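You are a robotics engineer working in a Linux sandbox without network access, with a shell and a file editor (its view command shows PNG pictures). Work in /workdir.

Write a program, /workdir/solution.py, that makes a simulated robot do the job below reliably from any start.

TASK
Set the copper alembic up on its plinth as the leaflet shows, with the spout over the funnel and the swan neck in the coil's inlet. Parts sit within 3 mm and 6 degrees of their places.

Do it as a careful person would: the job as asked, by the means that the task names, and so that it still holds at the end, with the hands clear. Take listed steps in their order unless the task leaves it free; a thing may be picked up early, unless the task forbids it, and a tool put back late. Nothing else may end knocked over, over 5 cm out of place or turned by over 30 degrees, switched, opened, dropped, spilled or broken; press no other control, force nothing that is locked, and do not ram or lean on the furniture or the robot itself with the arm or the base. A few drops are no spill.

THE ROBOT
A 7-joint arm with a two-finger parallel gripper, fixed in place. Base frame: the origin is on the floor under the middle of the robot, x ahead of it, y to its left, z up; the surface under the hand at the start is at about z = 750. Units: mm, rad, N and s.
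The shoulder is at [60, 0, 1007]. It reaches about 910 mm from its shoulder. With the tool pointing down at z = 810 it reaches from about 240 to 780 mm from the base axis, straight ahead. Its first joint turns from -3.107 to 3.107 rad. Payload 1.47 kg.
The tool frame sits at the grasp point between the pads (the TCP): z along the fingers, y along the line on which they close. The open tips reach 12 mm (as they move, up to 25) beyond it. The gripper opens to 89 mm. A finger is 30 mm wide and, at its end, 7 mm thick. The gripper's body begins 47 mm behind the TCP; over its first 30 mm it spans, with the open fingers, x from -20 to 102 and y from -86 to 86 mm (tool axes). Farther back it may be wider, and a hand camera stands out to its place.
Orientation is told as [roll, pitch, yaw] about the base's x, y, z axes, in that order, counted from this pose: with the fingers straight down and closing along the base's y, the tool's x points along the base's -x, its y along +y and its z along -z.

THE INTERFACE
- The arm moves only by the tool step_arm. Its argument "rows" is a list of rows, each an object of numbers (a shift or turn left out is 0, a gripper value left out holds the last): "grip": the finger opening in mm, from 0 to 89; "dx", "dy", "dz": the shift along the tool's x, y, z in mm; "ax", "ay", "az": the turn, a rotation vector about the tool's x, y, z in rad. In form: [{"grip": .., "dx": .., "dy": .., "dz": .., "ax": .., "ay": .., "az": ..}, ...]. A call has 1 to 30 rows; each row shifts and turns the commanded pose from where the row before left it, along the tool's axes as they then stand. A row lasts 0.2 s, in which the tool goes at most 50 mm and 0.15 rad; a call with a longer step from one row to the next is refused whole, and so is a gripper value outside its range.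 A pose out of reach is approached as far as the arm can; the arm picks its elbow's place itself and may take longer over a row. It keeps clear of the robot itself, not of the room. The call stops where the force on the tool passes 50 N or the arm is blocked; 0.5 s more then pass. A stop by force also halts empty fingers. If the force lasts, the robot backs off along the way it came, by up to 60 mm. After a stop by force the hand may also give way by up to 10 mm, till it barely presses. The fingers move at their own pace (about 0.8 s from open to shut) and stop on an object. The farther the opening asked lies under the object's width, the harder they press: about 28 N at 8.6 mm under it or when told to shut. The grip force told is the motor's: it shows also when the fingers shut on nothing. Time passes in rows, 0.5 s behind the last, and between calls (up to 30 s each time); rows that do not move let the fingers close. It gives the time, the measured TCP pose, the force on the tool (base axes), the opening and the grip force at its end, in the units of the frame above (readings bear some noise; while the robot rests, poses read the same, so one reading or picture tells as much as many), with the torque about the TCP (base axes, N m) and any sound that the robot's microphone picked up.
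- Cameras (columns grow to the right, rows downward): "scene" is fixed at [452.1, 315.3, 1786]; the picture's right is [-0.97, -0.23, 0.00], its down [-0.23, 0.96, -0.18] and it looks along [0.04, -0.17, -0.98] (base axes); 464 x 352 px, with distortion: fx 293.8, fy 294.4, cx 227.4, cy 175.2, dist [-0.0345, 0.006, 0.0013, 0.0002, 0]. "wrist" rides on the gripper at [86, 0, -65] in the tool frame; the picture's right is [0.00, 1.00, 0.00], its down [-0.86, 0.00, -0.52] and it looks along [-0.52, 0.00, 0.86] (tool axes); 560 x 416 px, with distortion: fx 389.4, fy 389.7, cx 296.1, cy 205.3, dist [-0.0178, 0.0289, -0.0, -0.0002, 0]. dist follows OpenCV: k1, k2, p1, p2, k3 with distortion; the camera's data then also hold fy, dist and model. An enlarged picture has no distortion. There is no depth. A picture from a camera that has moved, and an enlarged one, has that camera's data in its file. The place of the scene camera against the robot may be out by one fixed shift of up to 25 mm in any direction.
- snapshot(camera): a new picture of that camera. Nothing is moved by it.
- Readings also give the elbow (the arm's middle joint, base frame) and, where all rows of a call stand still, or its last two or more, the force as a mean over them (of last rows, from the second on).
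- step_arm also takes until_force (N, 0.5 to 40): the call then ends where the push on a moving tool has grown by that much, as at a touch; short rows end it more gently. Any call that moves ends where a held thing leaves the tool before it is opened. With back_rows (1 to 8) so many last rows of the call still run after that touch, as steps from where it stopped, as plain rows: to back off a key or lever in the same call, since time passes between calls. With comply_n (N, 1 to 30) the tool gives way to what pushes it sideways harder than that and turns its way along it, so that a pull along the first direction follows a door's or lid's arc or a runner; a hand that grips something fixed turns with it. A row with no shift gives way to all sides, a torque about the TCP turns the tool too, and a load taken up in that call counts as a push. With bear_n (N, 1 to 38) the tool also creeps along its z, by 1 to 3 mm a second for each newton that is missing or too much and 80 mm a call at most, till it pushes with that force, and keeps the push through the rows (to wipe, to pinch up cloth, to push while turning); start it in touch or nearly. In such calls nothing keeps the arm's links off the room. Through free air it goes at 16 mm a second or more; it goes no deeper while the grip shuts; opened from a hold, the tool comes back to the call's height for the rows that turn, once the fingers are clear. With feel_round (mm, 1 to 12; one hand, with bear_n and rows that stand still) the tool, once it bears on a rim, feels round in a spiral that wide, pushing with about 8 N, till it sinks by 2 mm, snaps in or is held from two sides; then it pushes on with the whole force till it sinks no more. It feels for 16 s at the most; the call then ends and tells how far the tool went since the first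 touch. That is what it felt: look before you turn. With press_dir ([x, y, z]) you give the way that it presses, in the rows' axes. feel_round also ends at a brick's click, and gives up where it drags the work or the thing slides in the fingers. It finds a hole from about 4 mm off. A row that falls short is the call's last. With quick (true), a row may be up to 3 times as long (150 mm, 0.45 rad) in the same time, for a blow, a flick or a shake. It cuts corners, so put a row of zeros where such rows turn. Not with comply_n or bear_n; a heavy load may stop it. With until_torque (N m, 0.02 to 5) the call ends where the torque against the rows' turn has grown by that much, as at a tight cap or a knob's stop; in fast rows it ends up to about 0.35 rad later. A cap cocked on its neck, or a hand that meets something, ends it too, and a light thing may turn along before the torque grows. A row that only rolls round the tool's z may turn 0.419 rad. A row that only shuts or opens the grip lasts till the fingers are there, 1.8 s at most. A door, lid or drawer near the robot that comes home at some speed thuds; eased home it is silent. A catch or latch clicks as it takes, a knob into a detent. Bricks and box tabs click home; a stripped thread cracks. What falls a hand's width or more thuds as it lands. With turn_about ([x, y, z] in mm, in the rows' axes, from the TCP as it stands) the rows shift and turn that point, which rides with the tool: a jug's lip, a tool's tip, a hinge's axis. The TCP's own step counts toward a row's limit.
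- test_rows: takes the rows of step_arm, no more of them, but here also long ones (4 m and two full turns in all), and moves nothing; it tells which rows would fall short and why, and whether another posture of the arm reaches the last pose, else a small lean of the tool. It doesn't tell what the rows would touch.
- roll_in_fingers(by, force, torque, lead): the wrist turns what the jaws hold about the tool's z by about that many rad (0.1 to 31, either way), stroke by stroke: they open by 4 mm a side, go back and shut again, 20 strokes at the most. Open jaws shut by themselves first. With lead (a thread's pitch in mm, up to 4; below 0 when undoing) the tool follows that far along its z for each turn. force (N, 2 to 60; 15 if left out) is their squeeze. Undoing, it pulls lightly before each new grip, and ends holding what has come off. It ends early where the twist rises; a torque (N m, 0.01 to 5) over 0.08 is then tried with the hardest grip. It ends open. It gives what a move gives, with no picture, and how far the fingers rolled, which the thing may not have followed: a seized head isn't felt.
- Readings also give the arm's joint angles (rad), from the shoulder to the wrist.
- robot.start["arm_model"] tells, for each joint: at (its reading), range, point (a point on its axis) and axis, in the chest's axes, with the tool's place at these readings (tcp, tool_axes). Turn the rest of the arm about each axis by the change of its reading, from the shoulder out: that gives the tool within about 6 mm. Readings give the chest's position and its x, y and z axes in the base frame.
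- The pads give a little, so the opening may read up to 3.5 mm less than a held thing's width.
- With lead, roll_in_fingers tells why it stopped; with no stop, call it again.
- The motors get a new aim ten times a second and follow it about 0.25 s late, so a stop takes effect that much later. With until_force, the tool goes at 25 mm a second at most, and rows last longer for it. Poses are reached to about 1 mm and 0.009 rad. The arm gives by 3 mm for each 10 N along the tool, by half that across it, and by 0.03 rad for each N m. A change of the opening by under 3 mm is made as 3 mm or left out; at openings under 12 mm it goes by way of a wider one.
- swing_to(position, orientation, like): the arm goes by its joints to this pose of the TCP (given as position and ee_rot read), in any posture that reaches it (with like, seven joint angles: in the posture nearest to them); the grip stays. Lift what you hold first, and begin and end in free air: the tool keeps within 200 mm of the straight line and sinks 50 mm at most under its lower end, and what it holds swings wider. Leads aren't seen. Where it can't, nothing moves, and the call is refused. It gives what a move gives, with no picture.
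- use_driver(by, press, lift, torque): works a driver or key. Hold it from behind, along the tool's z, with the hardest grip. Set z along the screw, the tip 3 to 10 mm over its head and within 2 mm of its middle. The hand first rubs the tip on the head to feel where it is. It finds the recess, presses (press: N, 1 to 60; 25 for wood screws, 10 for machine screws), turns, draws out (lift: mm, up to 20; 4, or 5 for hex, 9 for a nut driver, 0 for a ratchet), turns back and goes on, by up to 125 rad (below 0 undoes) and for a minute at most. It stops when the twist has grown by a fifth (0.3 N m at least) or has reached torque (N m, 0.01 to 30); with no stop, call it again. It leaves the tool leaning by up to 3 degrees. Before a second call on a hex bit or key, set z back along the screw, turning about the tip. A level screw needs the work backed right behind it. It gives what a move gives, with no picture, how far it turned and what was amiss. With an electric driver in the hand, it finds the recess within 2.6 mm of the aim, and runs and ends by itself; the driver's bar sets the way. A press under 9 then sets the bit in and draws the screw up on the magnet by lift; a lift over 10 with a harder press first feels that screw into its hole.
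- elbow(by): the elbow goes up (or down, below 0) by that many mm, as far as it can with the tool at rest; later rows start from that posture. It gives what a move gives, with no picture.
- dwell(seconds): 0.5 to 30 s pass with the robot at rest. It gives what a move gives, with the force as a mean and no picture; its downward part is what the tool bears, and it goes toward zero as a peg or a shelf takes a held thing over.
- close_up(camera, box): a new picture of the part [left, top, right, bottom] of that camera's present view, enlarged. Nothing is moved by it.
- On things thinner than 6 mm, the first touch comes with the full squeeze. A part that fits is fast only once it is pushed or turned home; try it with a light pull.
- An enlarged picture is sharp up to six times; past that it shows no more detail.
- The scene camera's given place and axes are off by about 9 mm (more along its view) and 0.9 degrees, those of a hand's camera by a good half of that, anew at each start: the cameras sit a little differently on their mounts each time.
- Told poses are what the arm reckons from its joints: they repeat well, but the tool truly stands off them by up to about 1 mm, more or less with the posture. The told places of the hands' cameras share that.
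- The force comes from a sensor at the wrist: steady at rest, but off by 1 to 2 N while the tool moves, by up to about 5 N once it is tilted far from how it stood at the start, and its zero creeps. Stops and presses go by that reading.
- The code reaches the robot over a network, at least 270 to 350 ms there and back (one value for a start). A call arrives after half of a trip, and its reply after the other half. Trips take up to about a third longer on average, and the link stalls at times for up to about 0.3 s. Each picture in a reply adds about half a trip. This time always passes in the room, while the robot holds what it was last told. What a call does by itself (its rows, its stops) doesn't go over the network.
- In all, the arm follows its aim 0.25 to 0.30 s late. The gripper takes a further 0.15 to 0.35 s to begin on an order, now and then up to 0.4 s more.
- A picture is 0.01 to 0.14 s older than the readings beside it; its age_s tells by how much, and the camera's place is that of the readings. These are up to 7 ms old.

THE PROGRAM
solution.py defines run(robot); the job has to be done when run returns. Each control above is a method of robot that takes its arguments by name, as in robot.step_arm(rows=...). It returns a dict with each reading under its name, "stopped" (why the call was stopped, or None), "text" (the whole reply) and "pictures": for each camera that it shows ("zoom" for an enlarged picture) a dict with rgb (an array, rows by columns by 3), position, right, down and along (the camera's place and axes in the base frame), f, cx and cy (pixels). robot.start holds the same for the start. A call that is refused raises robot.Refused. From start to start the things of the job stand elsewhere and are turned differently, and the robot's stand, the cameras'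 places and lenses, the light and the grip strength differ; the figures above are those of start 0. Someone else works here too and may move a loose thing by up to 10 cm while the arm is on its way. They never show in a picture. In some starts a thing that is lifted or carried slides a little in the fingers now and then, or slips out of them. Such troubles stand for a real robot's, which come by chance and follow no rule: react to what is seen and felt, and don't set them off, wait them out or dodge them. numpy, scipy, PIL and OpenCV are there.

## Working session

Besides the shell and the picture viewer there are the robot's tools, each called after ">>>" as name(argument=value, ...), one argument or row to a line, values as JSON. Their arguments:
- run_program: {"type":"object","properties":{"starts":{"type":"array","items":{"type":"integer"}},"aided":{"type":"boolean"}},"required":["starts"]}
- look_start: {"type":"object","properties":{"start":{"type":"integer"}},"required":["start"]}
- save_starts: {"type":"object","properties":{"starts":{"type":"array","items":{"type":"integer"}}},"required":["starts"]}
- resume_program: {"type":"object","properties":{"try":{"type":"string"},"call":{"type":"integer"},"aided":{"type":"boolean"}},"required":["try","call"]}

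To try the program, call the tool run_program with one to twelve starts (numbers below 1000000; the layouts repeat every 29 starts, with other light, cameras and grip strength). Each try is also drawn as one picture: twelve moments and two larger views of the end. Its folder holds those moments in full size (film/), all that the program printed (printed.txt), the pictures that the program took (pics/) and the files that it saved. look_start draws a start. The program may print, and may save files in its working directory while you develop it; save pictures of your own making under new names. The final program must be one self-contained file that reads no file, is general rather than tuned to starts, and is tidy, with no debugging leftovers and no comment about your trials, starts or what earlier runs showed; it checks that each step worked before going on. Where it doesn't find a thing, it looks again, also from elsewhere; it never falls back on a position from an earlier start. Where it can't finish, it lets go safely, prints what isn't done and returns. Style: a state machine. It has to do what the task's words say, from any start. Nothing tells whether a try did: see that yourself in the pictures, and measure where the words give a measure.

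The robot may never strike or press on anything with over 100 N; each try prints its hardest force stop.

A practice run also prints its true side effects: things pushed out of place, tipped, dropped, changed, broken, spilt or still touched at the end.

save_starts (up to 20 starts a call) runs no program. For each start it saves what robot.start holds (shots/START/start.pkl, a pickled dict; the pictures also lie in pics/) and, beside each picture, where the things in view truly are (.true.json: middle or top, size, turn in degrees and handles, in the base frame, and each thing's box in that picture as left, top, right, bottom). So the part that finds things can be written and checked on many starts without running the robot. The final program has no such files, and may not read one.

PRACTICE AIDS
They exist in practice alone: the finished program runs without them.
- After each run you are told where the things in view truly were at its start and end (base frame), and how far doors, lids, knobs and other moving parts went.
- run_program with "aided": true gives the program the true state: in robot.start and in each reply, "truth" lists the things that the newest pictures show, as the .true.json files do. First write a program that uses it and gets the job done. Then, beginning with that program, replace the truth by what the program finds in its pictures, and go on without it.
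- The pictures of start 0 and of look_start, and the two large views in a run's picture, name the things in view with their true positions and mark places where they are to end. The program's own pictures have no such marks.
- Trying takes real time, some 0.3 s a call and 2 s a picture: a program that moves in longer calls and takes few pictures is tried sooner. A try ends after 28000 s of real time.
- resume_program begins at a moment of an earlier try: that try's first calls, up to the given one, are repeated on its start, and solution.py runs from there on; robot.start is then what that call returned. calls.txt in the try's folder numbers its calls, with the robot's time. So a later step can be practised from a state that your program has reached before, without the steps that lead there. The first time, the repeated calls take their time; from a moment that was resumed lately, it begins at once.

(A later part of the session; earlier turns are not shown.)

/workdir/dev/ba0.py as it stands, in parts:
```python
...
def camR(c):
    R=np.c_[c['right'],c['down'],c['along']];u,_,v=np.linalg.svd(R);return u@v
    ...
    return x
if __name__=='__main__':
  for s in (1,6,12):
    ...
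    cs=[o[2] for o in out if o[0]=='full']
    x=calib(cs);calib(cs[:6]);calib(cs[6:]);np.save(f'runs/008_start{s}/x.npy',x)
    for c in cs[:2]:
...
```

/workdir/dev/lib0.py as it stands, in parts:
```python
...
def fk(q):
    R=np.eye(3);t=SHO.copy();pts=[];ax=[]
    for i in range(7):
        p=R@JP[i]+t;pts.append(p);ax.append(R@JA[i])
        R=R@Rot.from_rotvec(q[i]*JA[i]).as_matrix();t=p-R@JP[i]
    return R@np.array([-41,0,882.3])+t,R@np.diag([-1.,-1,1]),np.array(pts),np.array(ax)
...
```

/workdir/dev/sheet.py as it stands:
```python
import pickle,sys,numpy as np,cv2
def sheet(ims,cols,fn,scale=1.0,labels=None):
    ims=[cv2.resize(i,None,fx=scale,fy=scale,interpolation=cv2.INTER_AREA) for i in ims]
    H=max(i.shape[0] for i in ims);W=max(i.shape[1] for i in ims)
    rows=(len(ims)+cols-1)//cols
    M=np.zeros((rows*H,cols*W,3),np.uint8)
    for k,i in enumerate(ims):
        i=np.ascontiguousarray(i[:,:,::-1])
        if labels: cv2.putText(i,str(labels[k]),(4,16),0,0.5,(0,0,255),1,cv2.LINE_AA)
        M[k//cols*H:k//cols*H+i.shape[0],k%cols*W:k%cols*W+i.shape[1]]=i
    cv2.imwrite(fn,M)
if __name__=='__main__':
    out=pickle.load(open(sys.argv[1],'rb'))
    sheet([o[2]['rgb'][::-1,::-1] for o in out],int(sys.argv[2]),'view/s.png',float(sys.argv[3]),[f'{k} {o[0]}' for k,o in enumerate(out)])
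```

View /workdir/view/s.png

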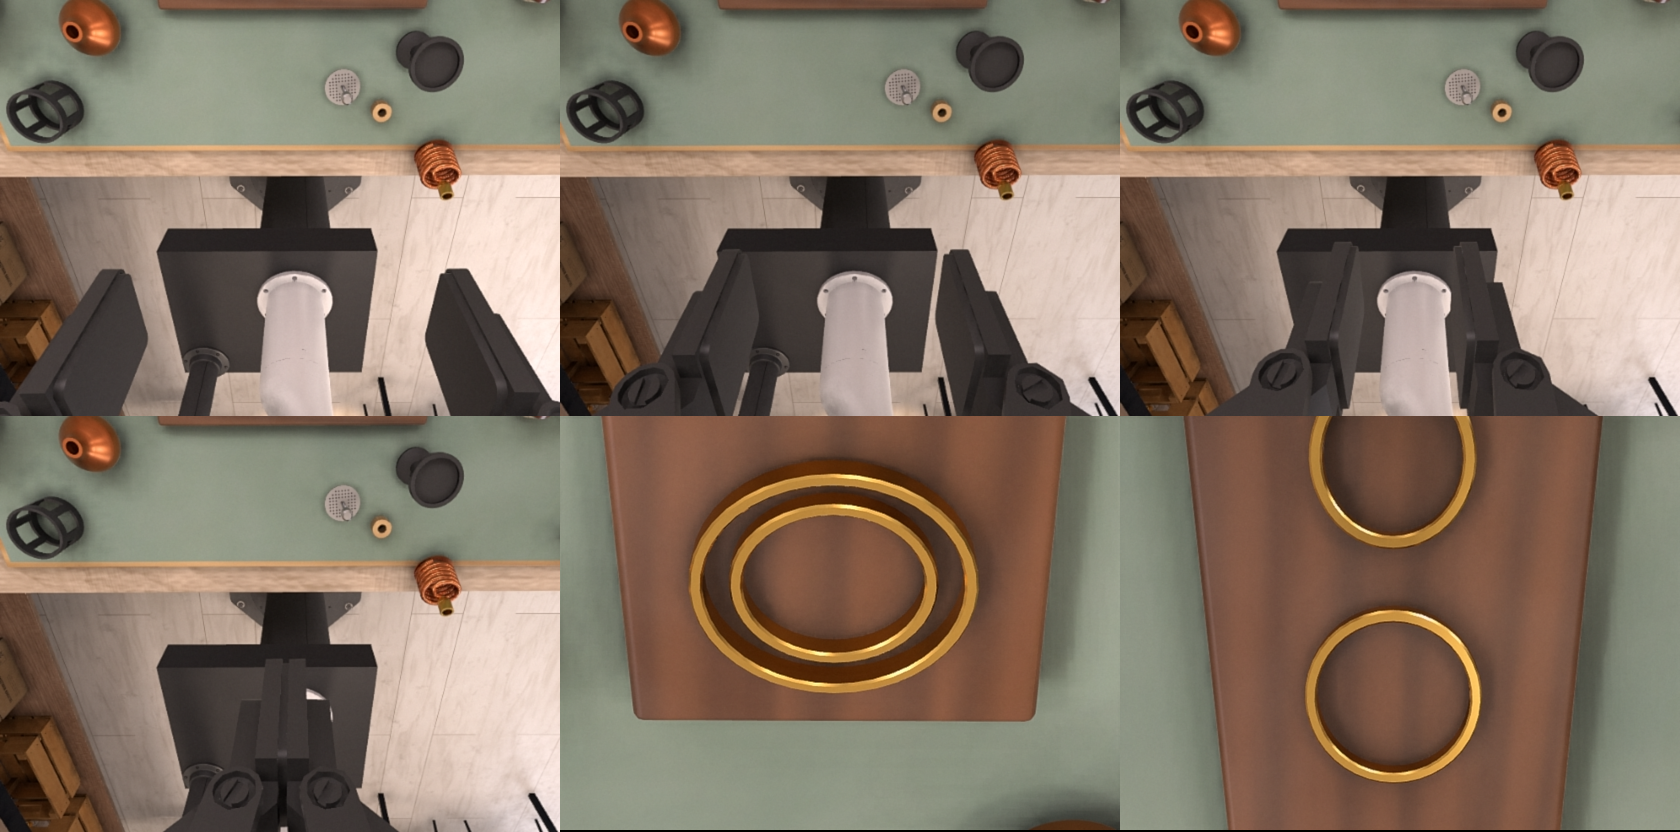

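```bash
cd /workdir; cat > dev/t1.py <<'E'
import sys;sys.path.insert(0,'dev')
from ba0 import *
from lib0 import *
for s in (1,6):
    T,out=pickle.load(open(f'runs/008_start{s}/out.pkl','rb'))
    for o in out:
        if o[0] in('full','fingers'):
            c=o[2];p,R,g,q=c['tool'];pf,Rf,_,_=fk(np.array(q))
            Rc=camR(c)
            print(o[0][:4],R.T@(c['position']-p),Rot.from_matrix(CAM_R.T@R.T@Rc).as_rotvec()*1000,'| fk',Rf.T@(c['position']-pf),Rot.from_matrix(CAM_R.T@Rf.T@Rc).as_rotvec()*1000,'|',p-pf)
E
python3 dev/t1.py
```

```text
fing [ 85.802   1.394 -65.197] [-0.581  0.318 -0.172] | fk [ 86.065   0.661 -65.38 ] [-0.172  1.632  0.029] | [0.29  0.608 0.145]
fing [ 85.802   1.394 -65.197] [-0.581  0.318 -0.172] | fk [ 86.065   0.661 -65.38 ] [-0.172  1.632  0.029] | [0.29  0.608 0.145]
fing [ 85.802   1.394 -65.197] [-0.581  0.292 -0.08 ] | fk [ 86.065   0.661 -65.38 ] [-0.172  1.606  0.121] | [0.29  0.608 0.145]
fing [ 85.802   1.394 -65.197] [-0.581  0.292 -0.08 ] | fk [ 86.065   0.661 -65.38 ] [-0.172  1.606  0.121] | [0.29  0.608 0.145]
fing [ 85.802   1.494 -65.197] [-0.581  0.292 -0.08 ] | fk [ 86.065   0.661 -65.38 ] [-0.172  1.606  0.121] | [0.29  0.708 0.145]
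full [ 87.839  -0.698 -64.823] [ 0.844 -1.538  0.159] | fk [ 87.905  -1.161 -64.068] [1.285 0.121 2.532] | [ 0.027 -0.494 -0.739]
full [ 87.432   0.568 -65.197] [ 1.087 -0.043  0.83 ] | fk [ 88.039   0.591 -64.923] [ 0.513 -0.32   1.99 ] | [ 0.057 -0.564 -0.238]
full [ 84.976  -0.588 -65.019] [-1.97  -0.73  -0.637] | fk [ 85.06   -0.466 -64.876] [-0.961 -0.953 -0.028] | [ 0.076  0.143 -0.232]
full [ 86.503   1.162 -65.365] [0.279 0.848 1.065] | fk [ 86.834   1.406 -64.597] [-1.23   1.463  1.165] | [-0.039 -0.409 -0.62 ]
full [ 85.202   0.345 -65.26 ] [0.246 1.26  1.153] | fk [ 84.563   0.856 -64.618] [-1.185 -0.317  0.753] | [-0.185 -0.761 -0.573]
full [ 85.938   1.197 -65.248] [0.168 1.291 1.078] | fk [ 86.212   0.693 -65.429] [ 0.258  1.229 -0.381] | [0.223 0.452 0.242]
full [ 86.794   0.951 -65.86 ] [ 0.535 -1.071  0.391] | fk [ 86.786   0.628 -65.781] [ 0.859 -0.882  0.392] | [ 0.304  0.063 -0.09 ]
full [ 87.307   0.203 -65.497] [0.768 1.063 0.028] | fk [ 87.95    0.502 -65.617] [ 1.697 -0.257  1.699] | [-0.099 -0.628 -0.321]
full [ 87.252   0.271 -65.709] [ 1.08  -1.709 -0.023] | fk [ 87.15    0.108 -65.743] [ 0.947 -0.365 -0.488] | [0.032 0.085 0.079]
full [ 87.239   0.74  -65.205] [1.297 0.008 0.4  ] | fk [ 87.979   0.744 -65.823] [ 1.491 -1.305  0.792] | [ 0.419 -0.779  0.412]
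full [ 85.539  -0.328 -63.776] [-2.683  0.448  0.059] | fk [ 85.355  -0.519 -63.496] [-1.576 -0.735 -1.004] | [-0.266 -0.334 -0.205]
full [ 85.351  -0.078 -63.985] [-1.616 -1.771  0.415] | fk [ 85.052  -0.024 -64.746] [-1.293  0.612  0.472] | [0.29  0.127 0.774]
full [ 85.35   -1.078 -64.658] [-1.077 -0.304 -0.485] | fk [ 85.671  -0.861 -64.557] [-1.337  0.012 -1.72 ] | [ 0.217  0.333 -0.172]
full [ 85.019   0.118 -64.788] [-1.412  0.288 -0.095] | fk [ 85.842  -0.235 -65.068] [-0.958  0.348 -1.241] | [0.002 0.935 0.041]
full [ 86.779   1.011 -65.108] [ 1.212 -0.009  0.283] | fk [ 86.324   0.937 -64.947] [-0.066  1.053  1.65 ] | [-0.382  0.382  0.016]
full [ 85.328   0.944 -64.626] [-1.856 -0.525  0.499] | fk [ 84.984   0.945 -64.316] [-1.806 -0.355  0.821] | [-0.275 -0.259 -0.269]
fing [ 87.331  -0.361 -65.125] [ 0.419 -1.15   0.782] | fk [ 87.099  -0.56  -65.017] [-0.103  0.219  0.395] | [-0.265  0.045 -0.063]
fing [ 87.331  -0.461 -65.125] [ 0.419 -1.15   0.782] | fk [ 87.099  -0.56  -65.017] [-0.103  0.219  0.395] | [-0.265 -0.055 -0.063]
fing [ 87.331  -0.461 -65.125] [ 0.419 -1.15   0.782] | fk [ 87.099  -0.56  -65.017] [-0.103  0.219  0.395] | [-0.265 -0.055 -0.063]
fing [ 87.331  -0.461 -65.125] [ 0.419 -1.15   0.782] | fk [ 87.099  -0.56  -65.017] [-0.103  0.219  0.395] | [-0.265 -0.055 -0.063]
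fing [ 87.331  -0.361 -65.125] [ 0.419 -1.15   0.782] | fk [ 87.099  -0.56  -65.017] [-0.103  0.219  0.395] | [-0.265  0.045 -0.063]
full [ 85.246  -0.415 -65.24 ] [-1.111 -0.483  0.657] | fk [ 85.27   -0.424 -65.06 ] [-0.57  -0.207  1.201] | [-0.089 -0.078 -0.201]
full [ 85.513  -0.552 -65.021] [ 0.513 -1.718  0.636] | fk [ 85.945  -0.727 -65.508] [-0.089 -2.13   0.574] | [ 0.214 -0.407  0.527]
full [ 86.942   1.271 -64.882] [-0.999 -1.225  1.361] | fk [ 87.459   0.605 -64.965] [ 0.94  -1.275 -0.326] | [-0.601  0.639 -0.103]
full [ 86.494  -1.043 -65.105] [ 0.477 -0.961  0.83 ] | fk [ 86.76   -0.709 -64.772] [-0.046 -1.58   1.762] | [-0.006 -0.344 -0.27 ]
full [ 87.378   0.331 -64.836] [0.909 0.034 1.34 ] | fk [ 87.355   0.34  -64.767] [ 0.212 -1.583  1.466] | [-0.163  0.056 -0.012]
full [ 87.101  -0.638 -64.609] [0.382 0.378 1.145] | fk [ 86.991  -0.043 -64.651] [ 0.14  -0.372  1.364] | [-0.14  -0.51   0.026]
full [ 85.296  -0.707 -64.388] [ 0.49  -0.471  0.419] | fk [ 85.075  -0.962 -64.807] [-0.588 -1.361 -1.555] | [ 0.265 -0.124  0.573]
full [ 85.702  -1.159 -64.769] [-0.498  0.758 -0.318] | fk [ 85.204  -0.666 -64.64 ] [-0.472  0.382  0.217] | [-0.432  0.497  0.136]
full [ 85.399  -0.667 -64.758] [-1.083 -0.611  0.834] | fk [ 84.901  -0.388 -65.043] [-0.8   -0.548  0.601] | [-0.186  0.436  0.399]
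full [ 86.044  -1.067 -64.82 ] [-0.94   0.434 -0.755] | fk [ 85.453  -0.893 -65.052] [ 0.749  0.491 -0.056] | [-0.289  0.375  0.196]
full [ 86.641   1.212 -65.597] [ 0.181 -1.31   0.823] | fk [ 87.011   0.926 -65.902] [-0.254  1.194  0.461] | [-0.018  0.481  0.027]
full [ 86.807   0.952 -65.114] [-0.414  0.08   0.775] | fk [ 86.653   1.043 -65.385] [-0.106  0.825  0.603] | [0.174 0.006 0.278]
full [ 86.816   1.194 -65.022] [0.039 0.413 0.751] | fk [ 86.996   1.674 -65.301] [-0.316  1.12   0.447] | [0.477 0.387 0.245]
full [ 87.34    0.779 -65.024] [-0.461  0.095  1.532] | fk [ 87.207   0.847 -65.424] [ 0.783 -0.376  0.816] | [ 0.052 -0.001  0.296]
full [ 86.729  -1.077 -64.997] [-0.332 -0.412  0.43 ] | fk [ 86.742  -0.831 -65.565] [ 1.744 -1.376  0.37 ] | [ 0.041 -0.245  0.365]
full [ 87.665   0.438 -65.143] [-0.113 -0.86   1.234] | fk [ 87.191   0.588 -64.632] [-1.058 -1.902  2.154] | [-0.423 -0.402 -0.359]
```

```bash
cd /workdir; cat > dev/rect.py <<'E'
import sys;sys.path.insert(0,'dev')
from ba0 import *
from sheet import sheet
D=[]
for s in (1,6,12):
    T,out=pickle.load(open(f'runs/008_start{s}/out.pkl','rb'));x=np.load(f'runs/008_start{s}/x.npy')
    for k,(n,t,c) in enumerate(out):
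        if isinstance(t,dict):
            R=camR(c);P=c['position']+R@x[:3];R=R@Rot.from_rotvec(x[3:]/1000).as_matrix()
            d=np.array(t['centre'])-P
            D.append((n,s,k,t,c,P,R,np.degrees(np.arcsin(-d[2]/np.linalg.norm(d))),np.linalg.norm(d)))
def rect(e,S=8):
    n,s,k,t,c,P,R,el,dist=e
    C=np.array(t['centre']);d=C-P;u=np.array([-d[1],d[0],0]);u/=np.linalg.norm(u)
    h=t['size'][2];w=min(t['size'][:2])/2+5;z0=C[2]-h/2
    S=520/(h+18)
    us=np.arange(-w,w,1/S);zs=np.arange(h+9,-9,-1/S);U,Z=np.meshgrid(us,zs)
    X=np.stack([C[0]+U*u[0],C[1]+U*u[1],z0+Z],-1);q=(X-P)@R
    im=cv2.remap(c['rgb'],(c['cx']+c['f']*q[...,0]/q[...,2]).astype('f4'),(c['cy']+c['f']*q[...,1]/q[...,2]).astype('f4'),cv2.INTER_CUBIC)
    im=(255*(im/255.)**0.7).astype(np.uint8);ov=im.copy()
    for a in range(-45,50,5):
        x=int(round((a+w)*S));cv2.line(ov,(x,0),(x,9999),(0,255,255) if a%10==0 else (0,120,255),1)
    for z in range(0,95,5):
        y=int(round((h+9-z)*S));cv2.line(ov,(0,y),(9999,y),(0,255,255) if z%10==0 else (0,120,255),1)
    im=cv2.addWeighted(im,.65,ov,.35,0)
    for a in range(-40,50,10): cv2.putText(im,str(a),(int((a+w)*S)-8,515),0,.4,(0,0,0),1)
    for z in range(0,95,10): cv2.putText(im,str(z),(0,int((h+9-z)*S)+4),0,.4,(0,0,0),1)
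    return im
if __name__=='__main__':
    ims=[];lab=[]
    for n in sys.argv[1:]:
        L=sorted([e for e in D if e[0]==n and e[3]['tilt']==0],key=lambda e:e[7])
        ims.append(rect(L[0]));lab.append(f'{n} {L[0][1]} {L[0][2]} el{L[0][7]:.0f}')
    sheet(ims,3,'view/s.png',1,lab)
E
python3 dev/rect.py burner ring boiler column sieve helmet
```

```text
(no output)
```

View /workdir/view/s.png

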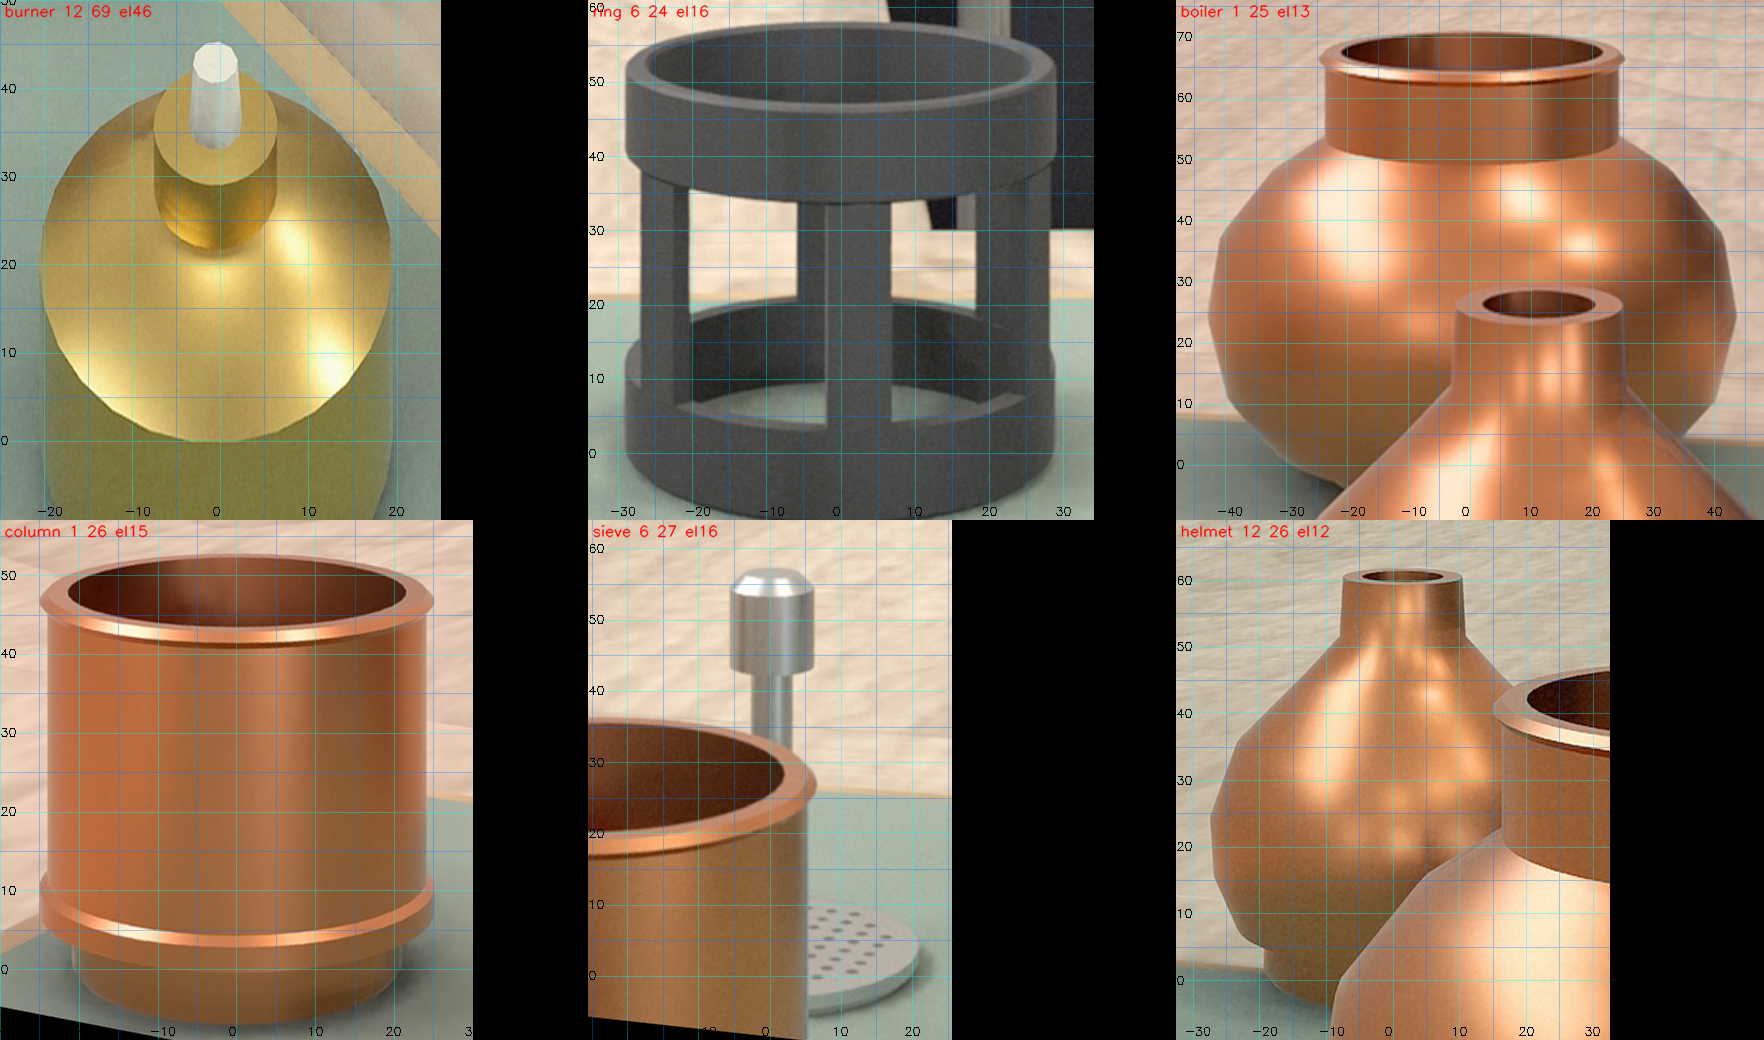

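```bash
cd /workdir; python3 - <<'E'
import sys;sys.path.insert(0,'dev')
from rect import *
ims=[];lab=[]
for n in 'pedestal phial funnel bucket coil thermometer'.split():
    L=sorted([e for e in D if e[0]==n and e[3]['tilt']==0],key=lambda e:e[7])
    ims.append(rect(L[0]));lab.append(f'{n} {L[0][1]} {L[0][2]} el{L[0][7]:.0f}')
sheet(ims,3,'view/s.png',1,lab)
import collections
print(collections.Counter((e[0],e[1],e[3]['tilt']) for e in D))
E
```

```text
Counter({('ring', 1, 0): 5, ('helmet', 1, 0): 5, ('ring', 6, 0): 5, ('boiler', 1, 0): 4, ('phial', 1, 0): 4, ('funnel', 1, 0): 4, ('sieve', 6, 0): 4, ('pedestal', 6, 0): 4, ('boiler', 12, 0): 4, ('column', 12, 18): 4, ('helmet', 12, 0): 4, ('pedestal', 12, 0): 4, ('funnel', 12, 66): 4, ('bucket', 12, 0): 4, ('coil', 12, 0): 4, ('column', 1, 0): 3, ('sieve', 1, 0): 3, ('pipe', 1, 0): 3, ('bucket', 1, 19): 3, ('column', 6, 0): 3, ('funnel', 6, 0): 3, ('pipe', 6, 0): 3, ('phial', 12, 0): 3, ('ring', 12, 12): 3, ('pipe', 12, 0): 3, ('thermometer', 12, 90): 3, ('pedestal', 1, 0): 2, ('coil', 1, 19): 2, ('thermometer', 1, 0): 2, ('boiler', 6, 0): 2, ('phial', 6, 0): 2, ('coil', 6, 18): 2, ('burner', 6, 20): 2, ('bucket', 6, 0): 2, ('thermometer', 6, 90): 2, ('burner', 12, 0): 2})
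```

View /workdir/view/s.png

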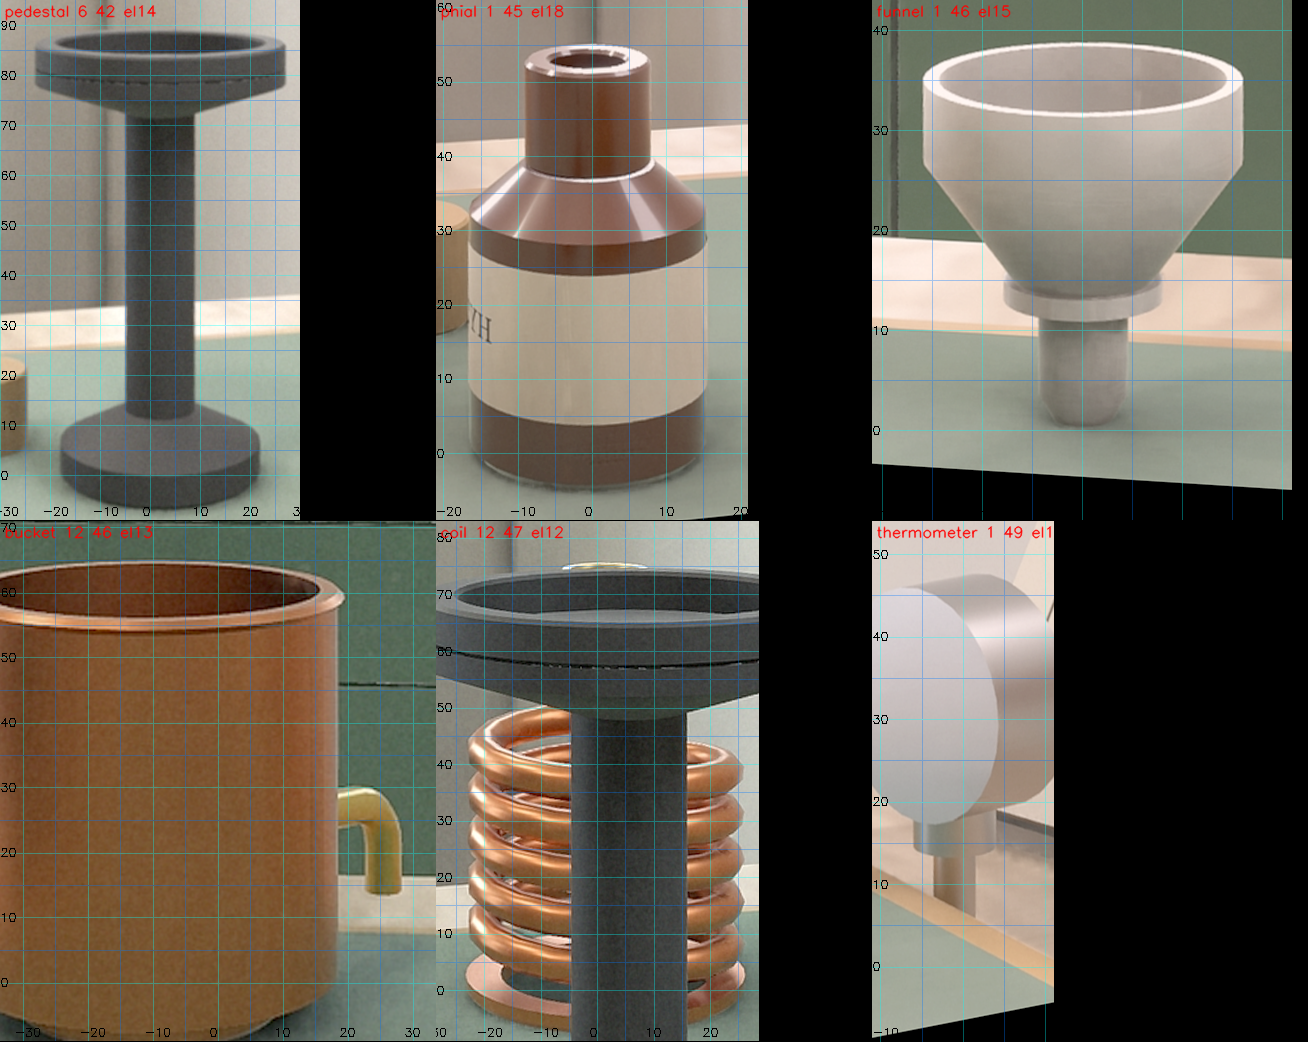

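```bash
cd /workdir; python3 - <<'E'
import sys;sys.path.insert(0,'dev')
from rect import *
def plane(e,C,u,us,zs,S):
    n,s,k,t,c,P,R,el,dist=e
    U,Z=np.meshgrid(np.arange(us[0],us[1],1/S),np.arange(zs[1],zs[0],-1/S))
    X=np.stack([C[0]+U*u[0],C[1]+U*u[1],C[2]+Z],-1);q=(X-P)@R
    im=cv2.remap(c['rgb'],(c['cx']+c['f']*q[...,0]/q[...,2]).astype('f4'),(c['cy']+c['f']*q[...,1]/q[...,2]).astype('f4'),cv2.INTER_CUBIC);ov=im.copy()
    for a in range(-100,200,10): x=int((a-us[0])*S);cv2.line(ov,(x,0),(x,9999),(0,255,255),1);cv2.putText(ov,str(a),(x,12),0,.35,(0,0,0),1)
    for z in range(0,100,10): y=int((zs[1]-z)*S);cv2.line(ov,(0,y),(9999,y),(0,255,255),1);cv2.putText(ov,str(z),(0,y),0,.35,(0,0,0),1)
    return cv2.addWeighted(im,.55,ov,.45,0)
ims=[]
for e in D:
    if e[0]=='pipe' and e[1]==1: ims.append(plane(e,np.array(e[3]['centre'])+[0,68,-42],[0,-1],(-15,155),(-5,95),3.3))
ims=ims[:2]
for e in D:
    if e[0]=='bucket' and e[1]==6:
        y=np.radians(e[3]['yaw']);u=np.array([np.cos(y),np.sin(y),0]);ims.append(e[4]['rgb'][::-1,::-1])
ims=ims[:3]
ims+=[e[4]['rgb'][::-1,::-1] for e in D if e[0]=='coil' and e[1]==12][2:4]+[e[4]['rgb'][::-1,::-1] for e in D if e[0]=='coil' and e[1]==1][:1]
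sheet(ims,3,'view/s.png',1)
E
```

```text
(no output)
```

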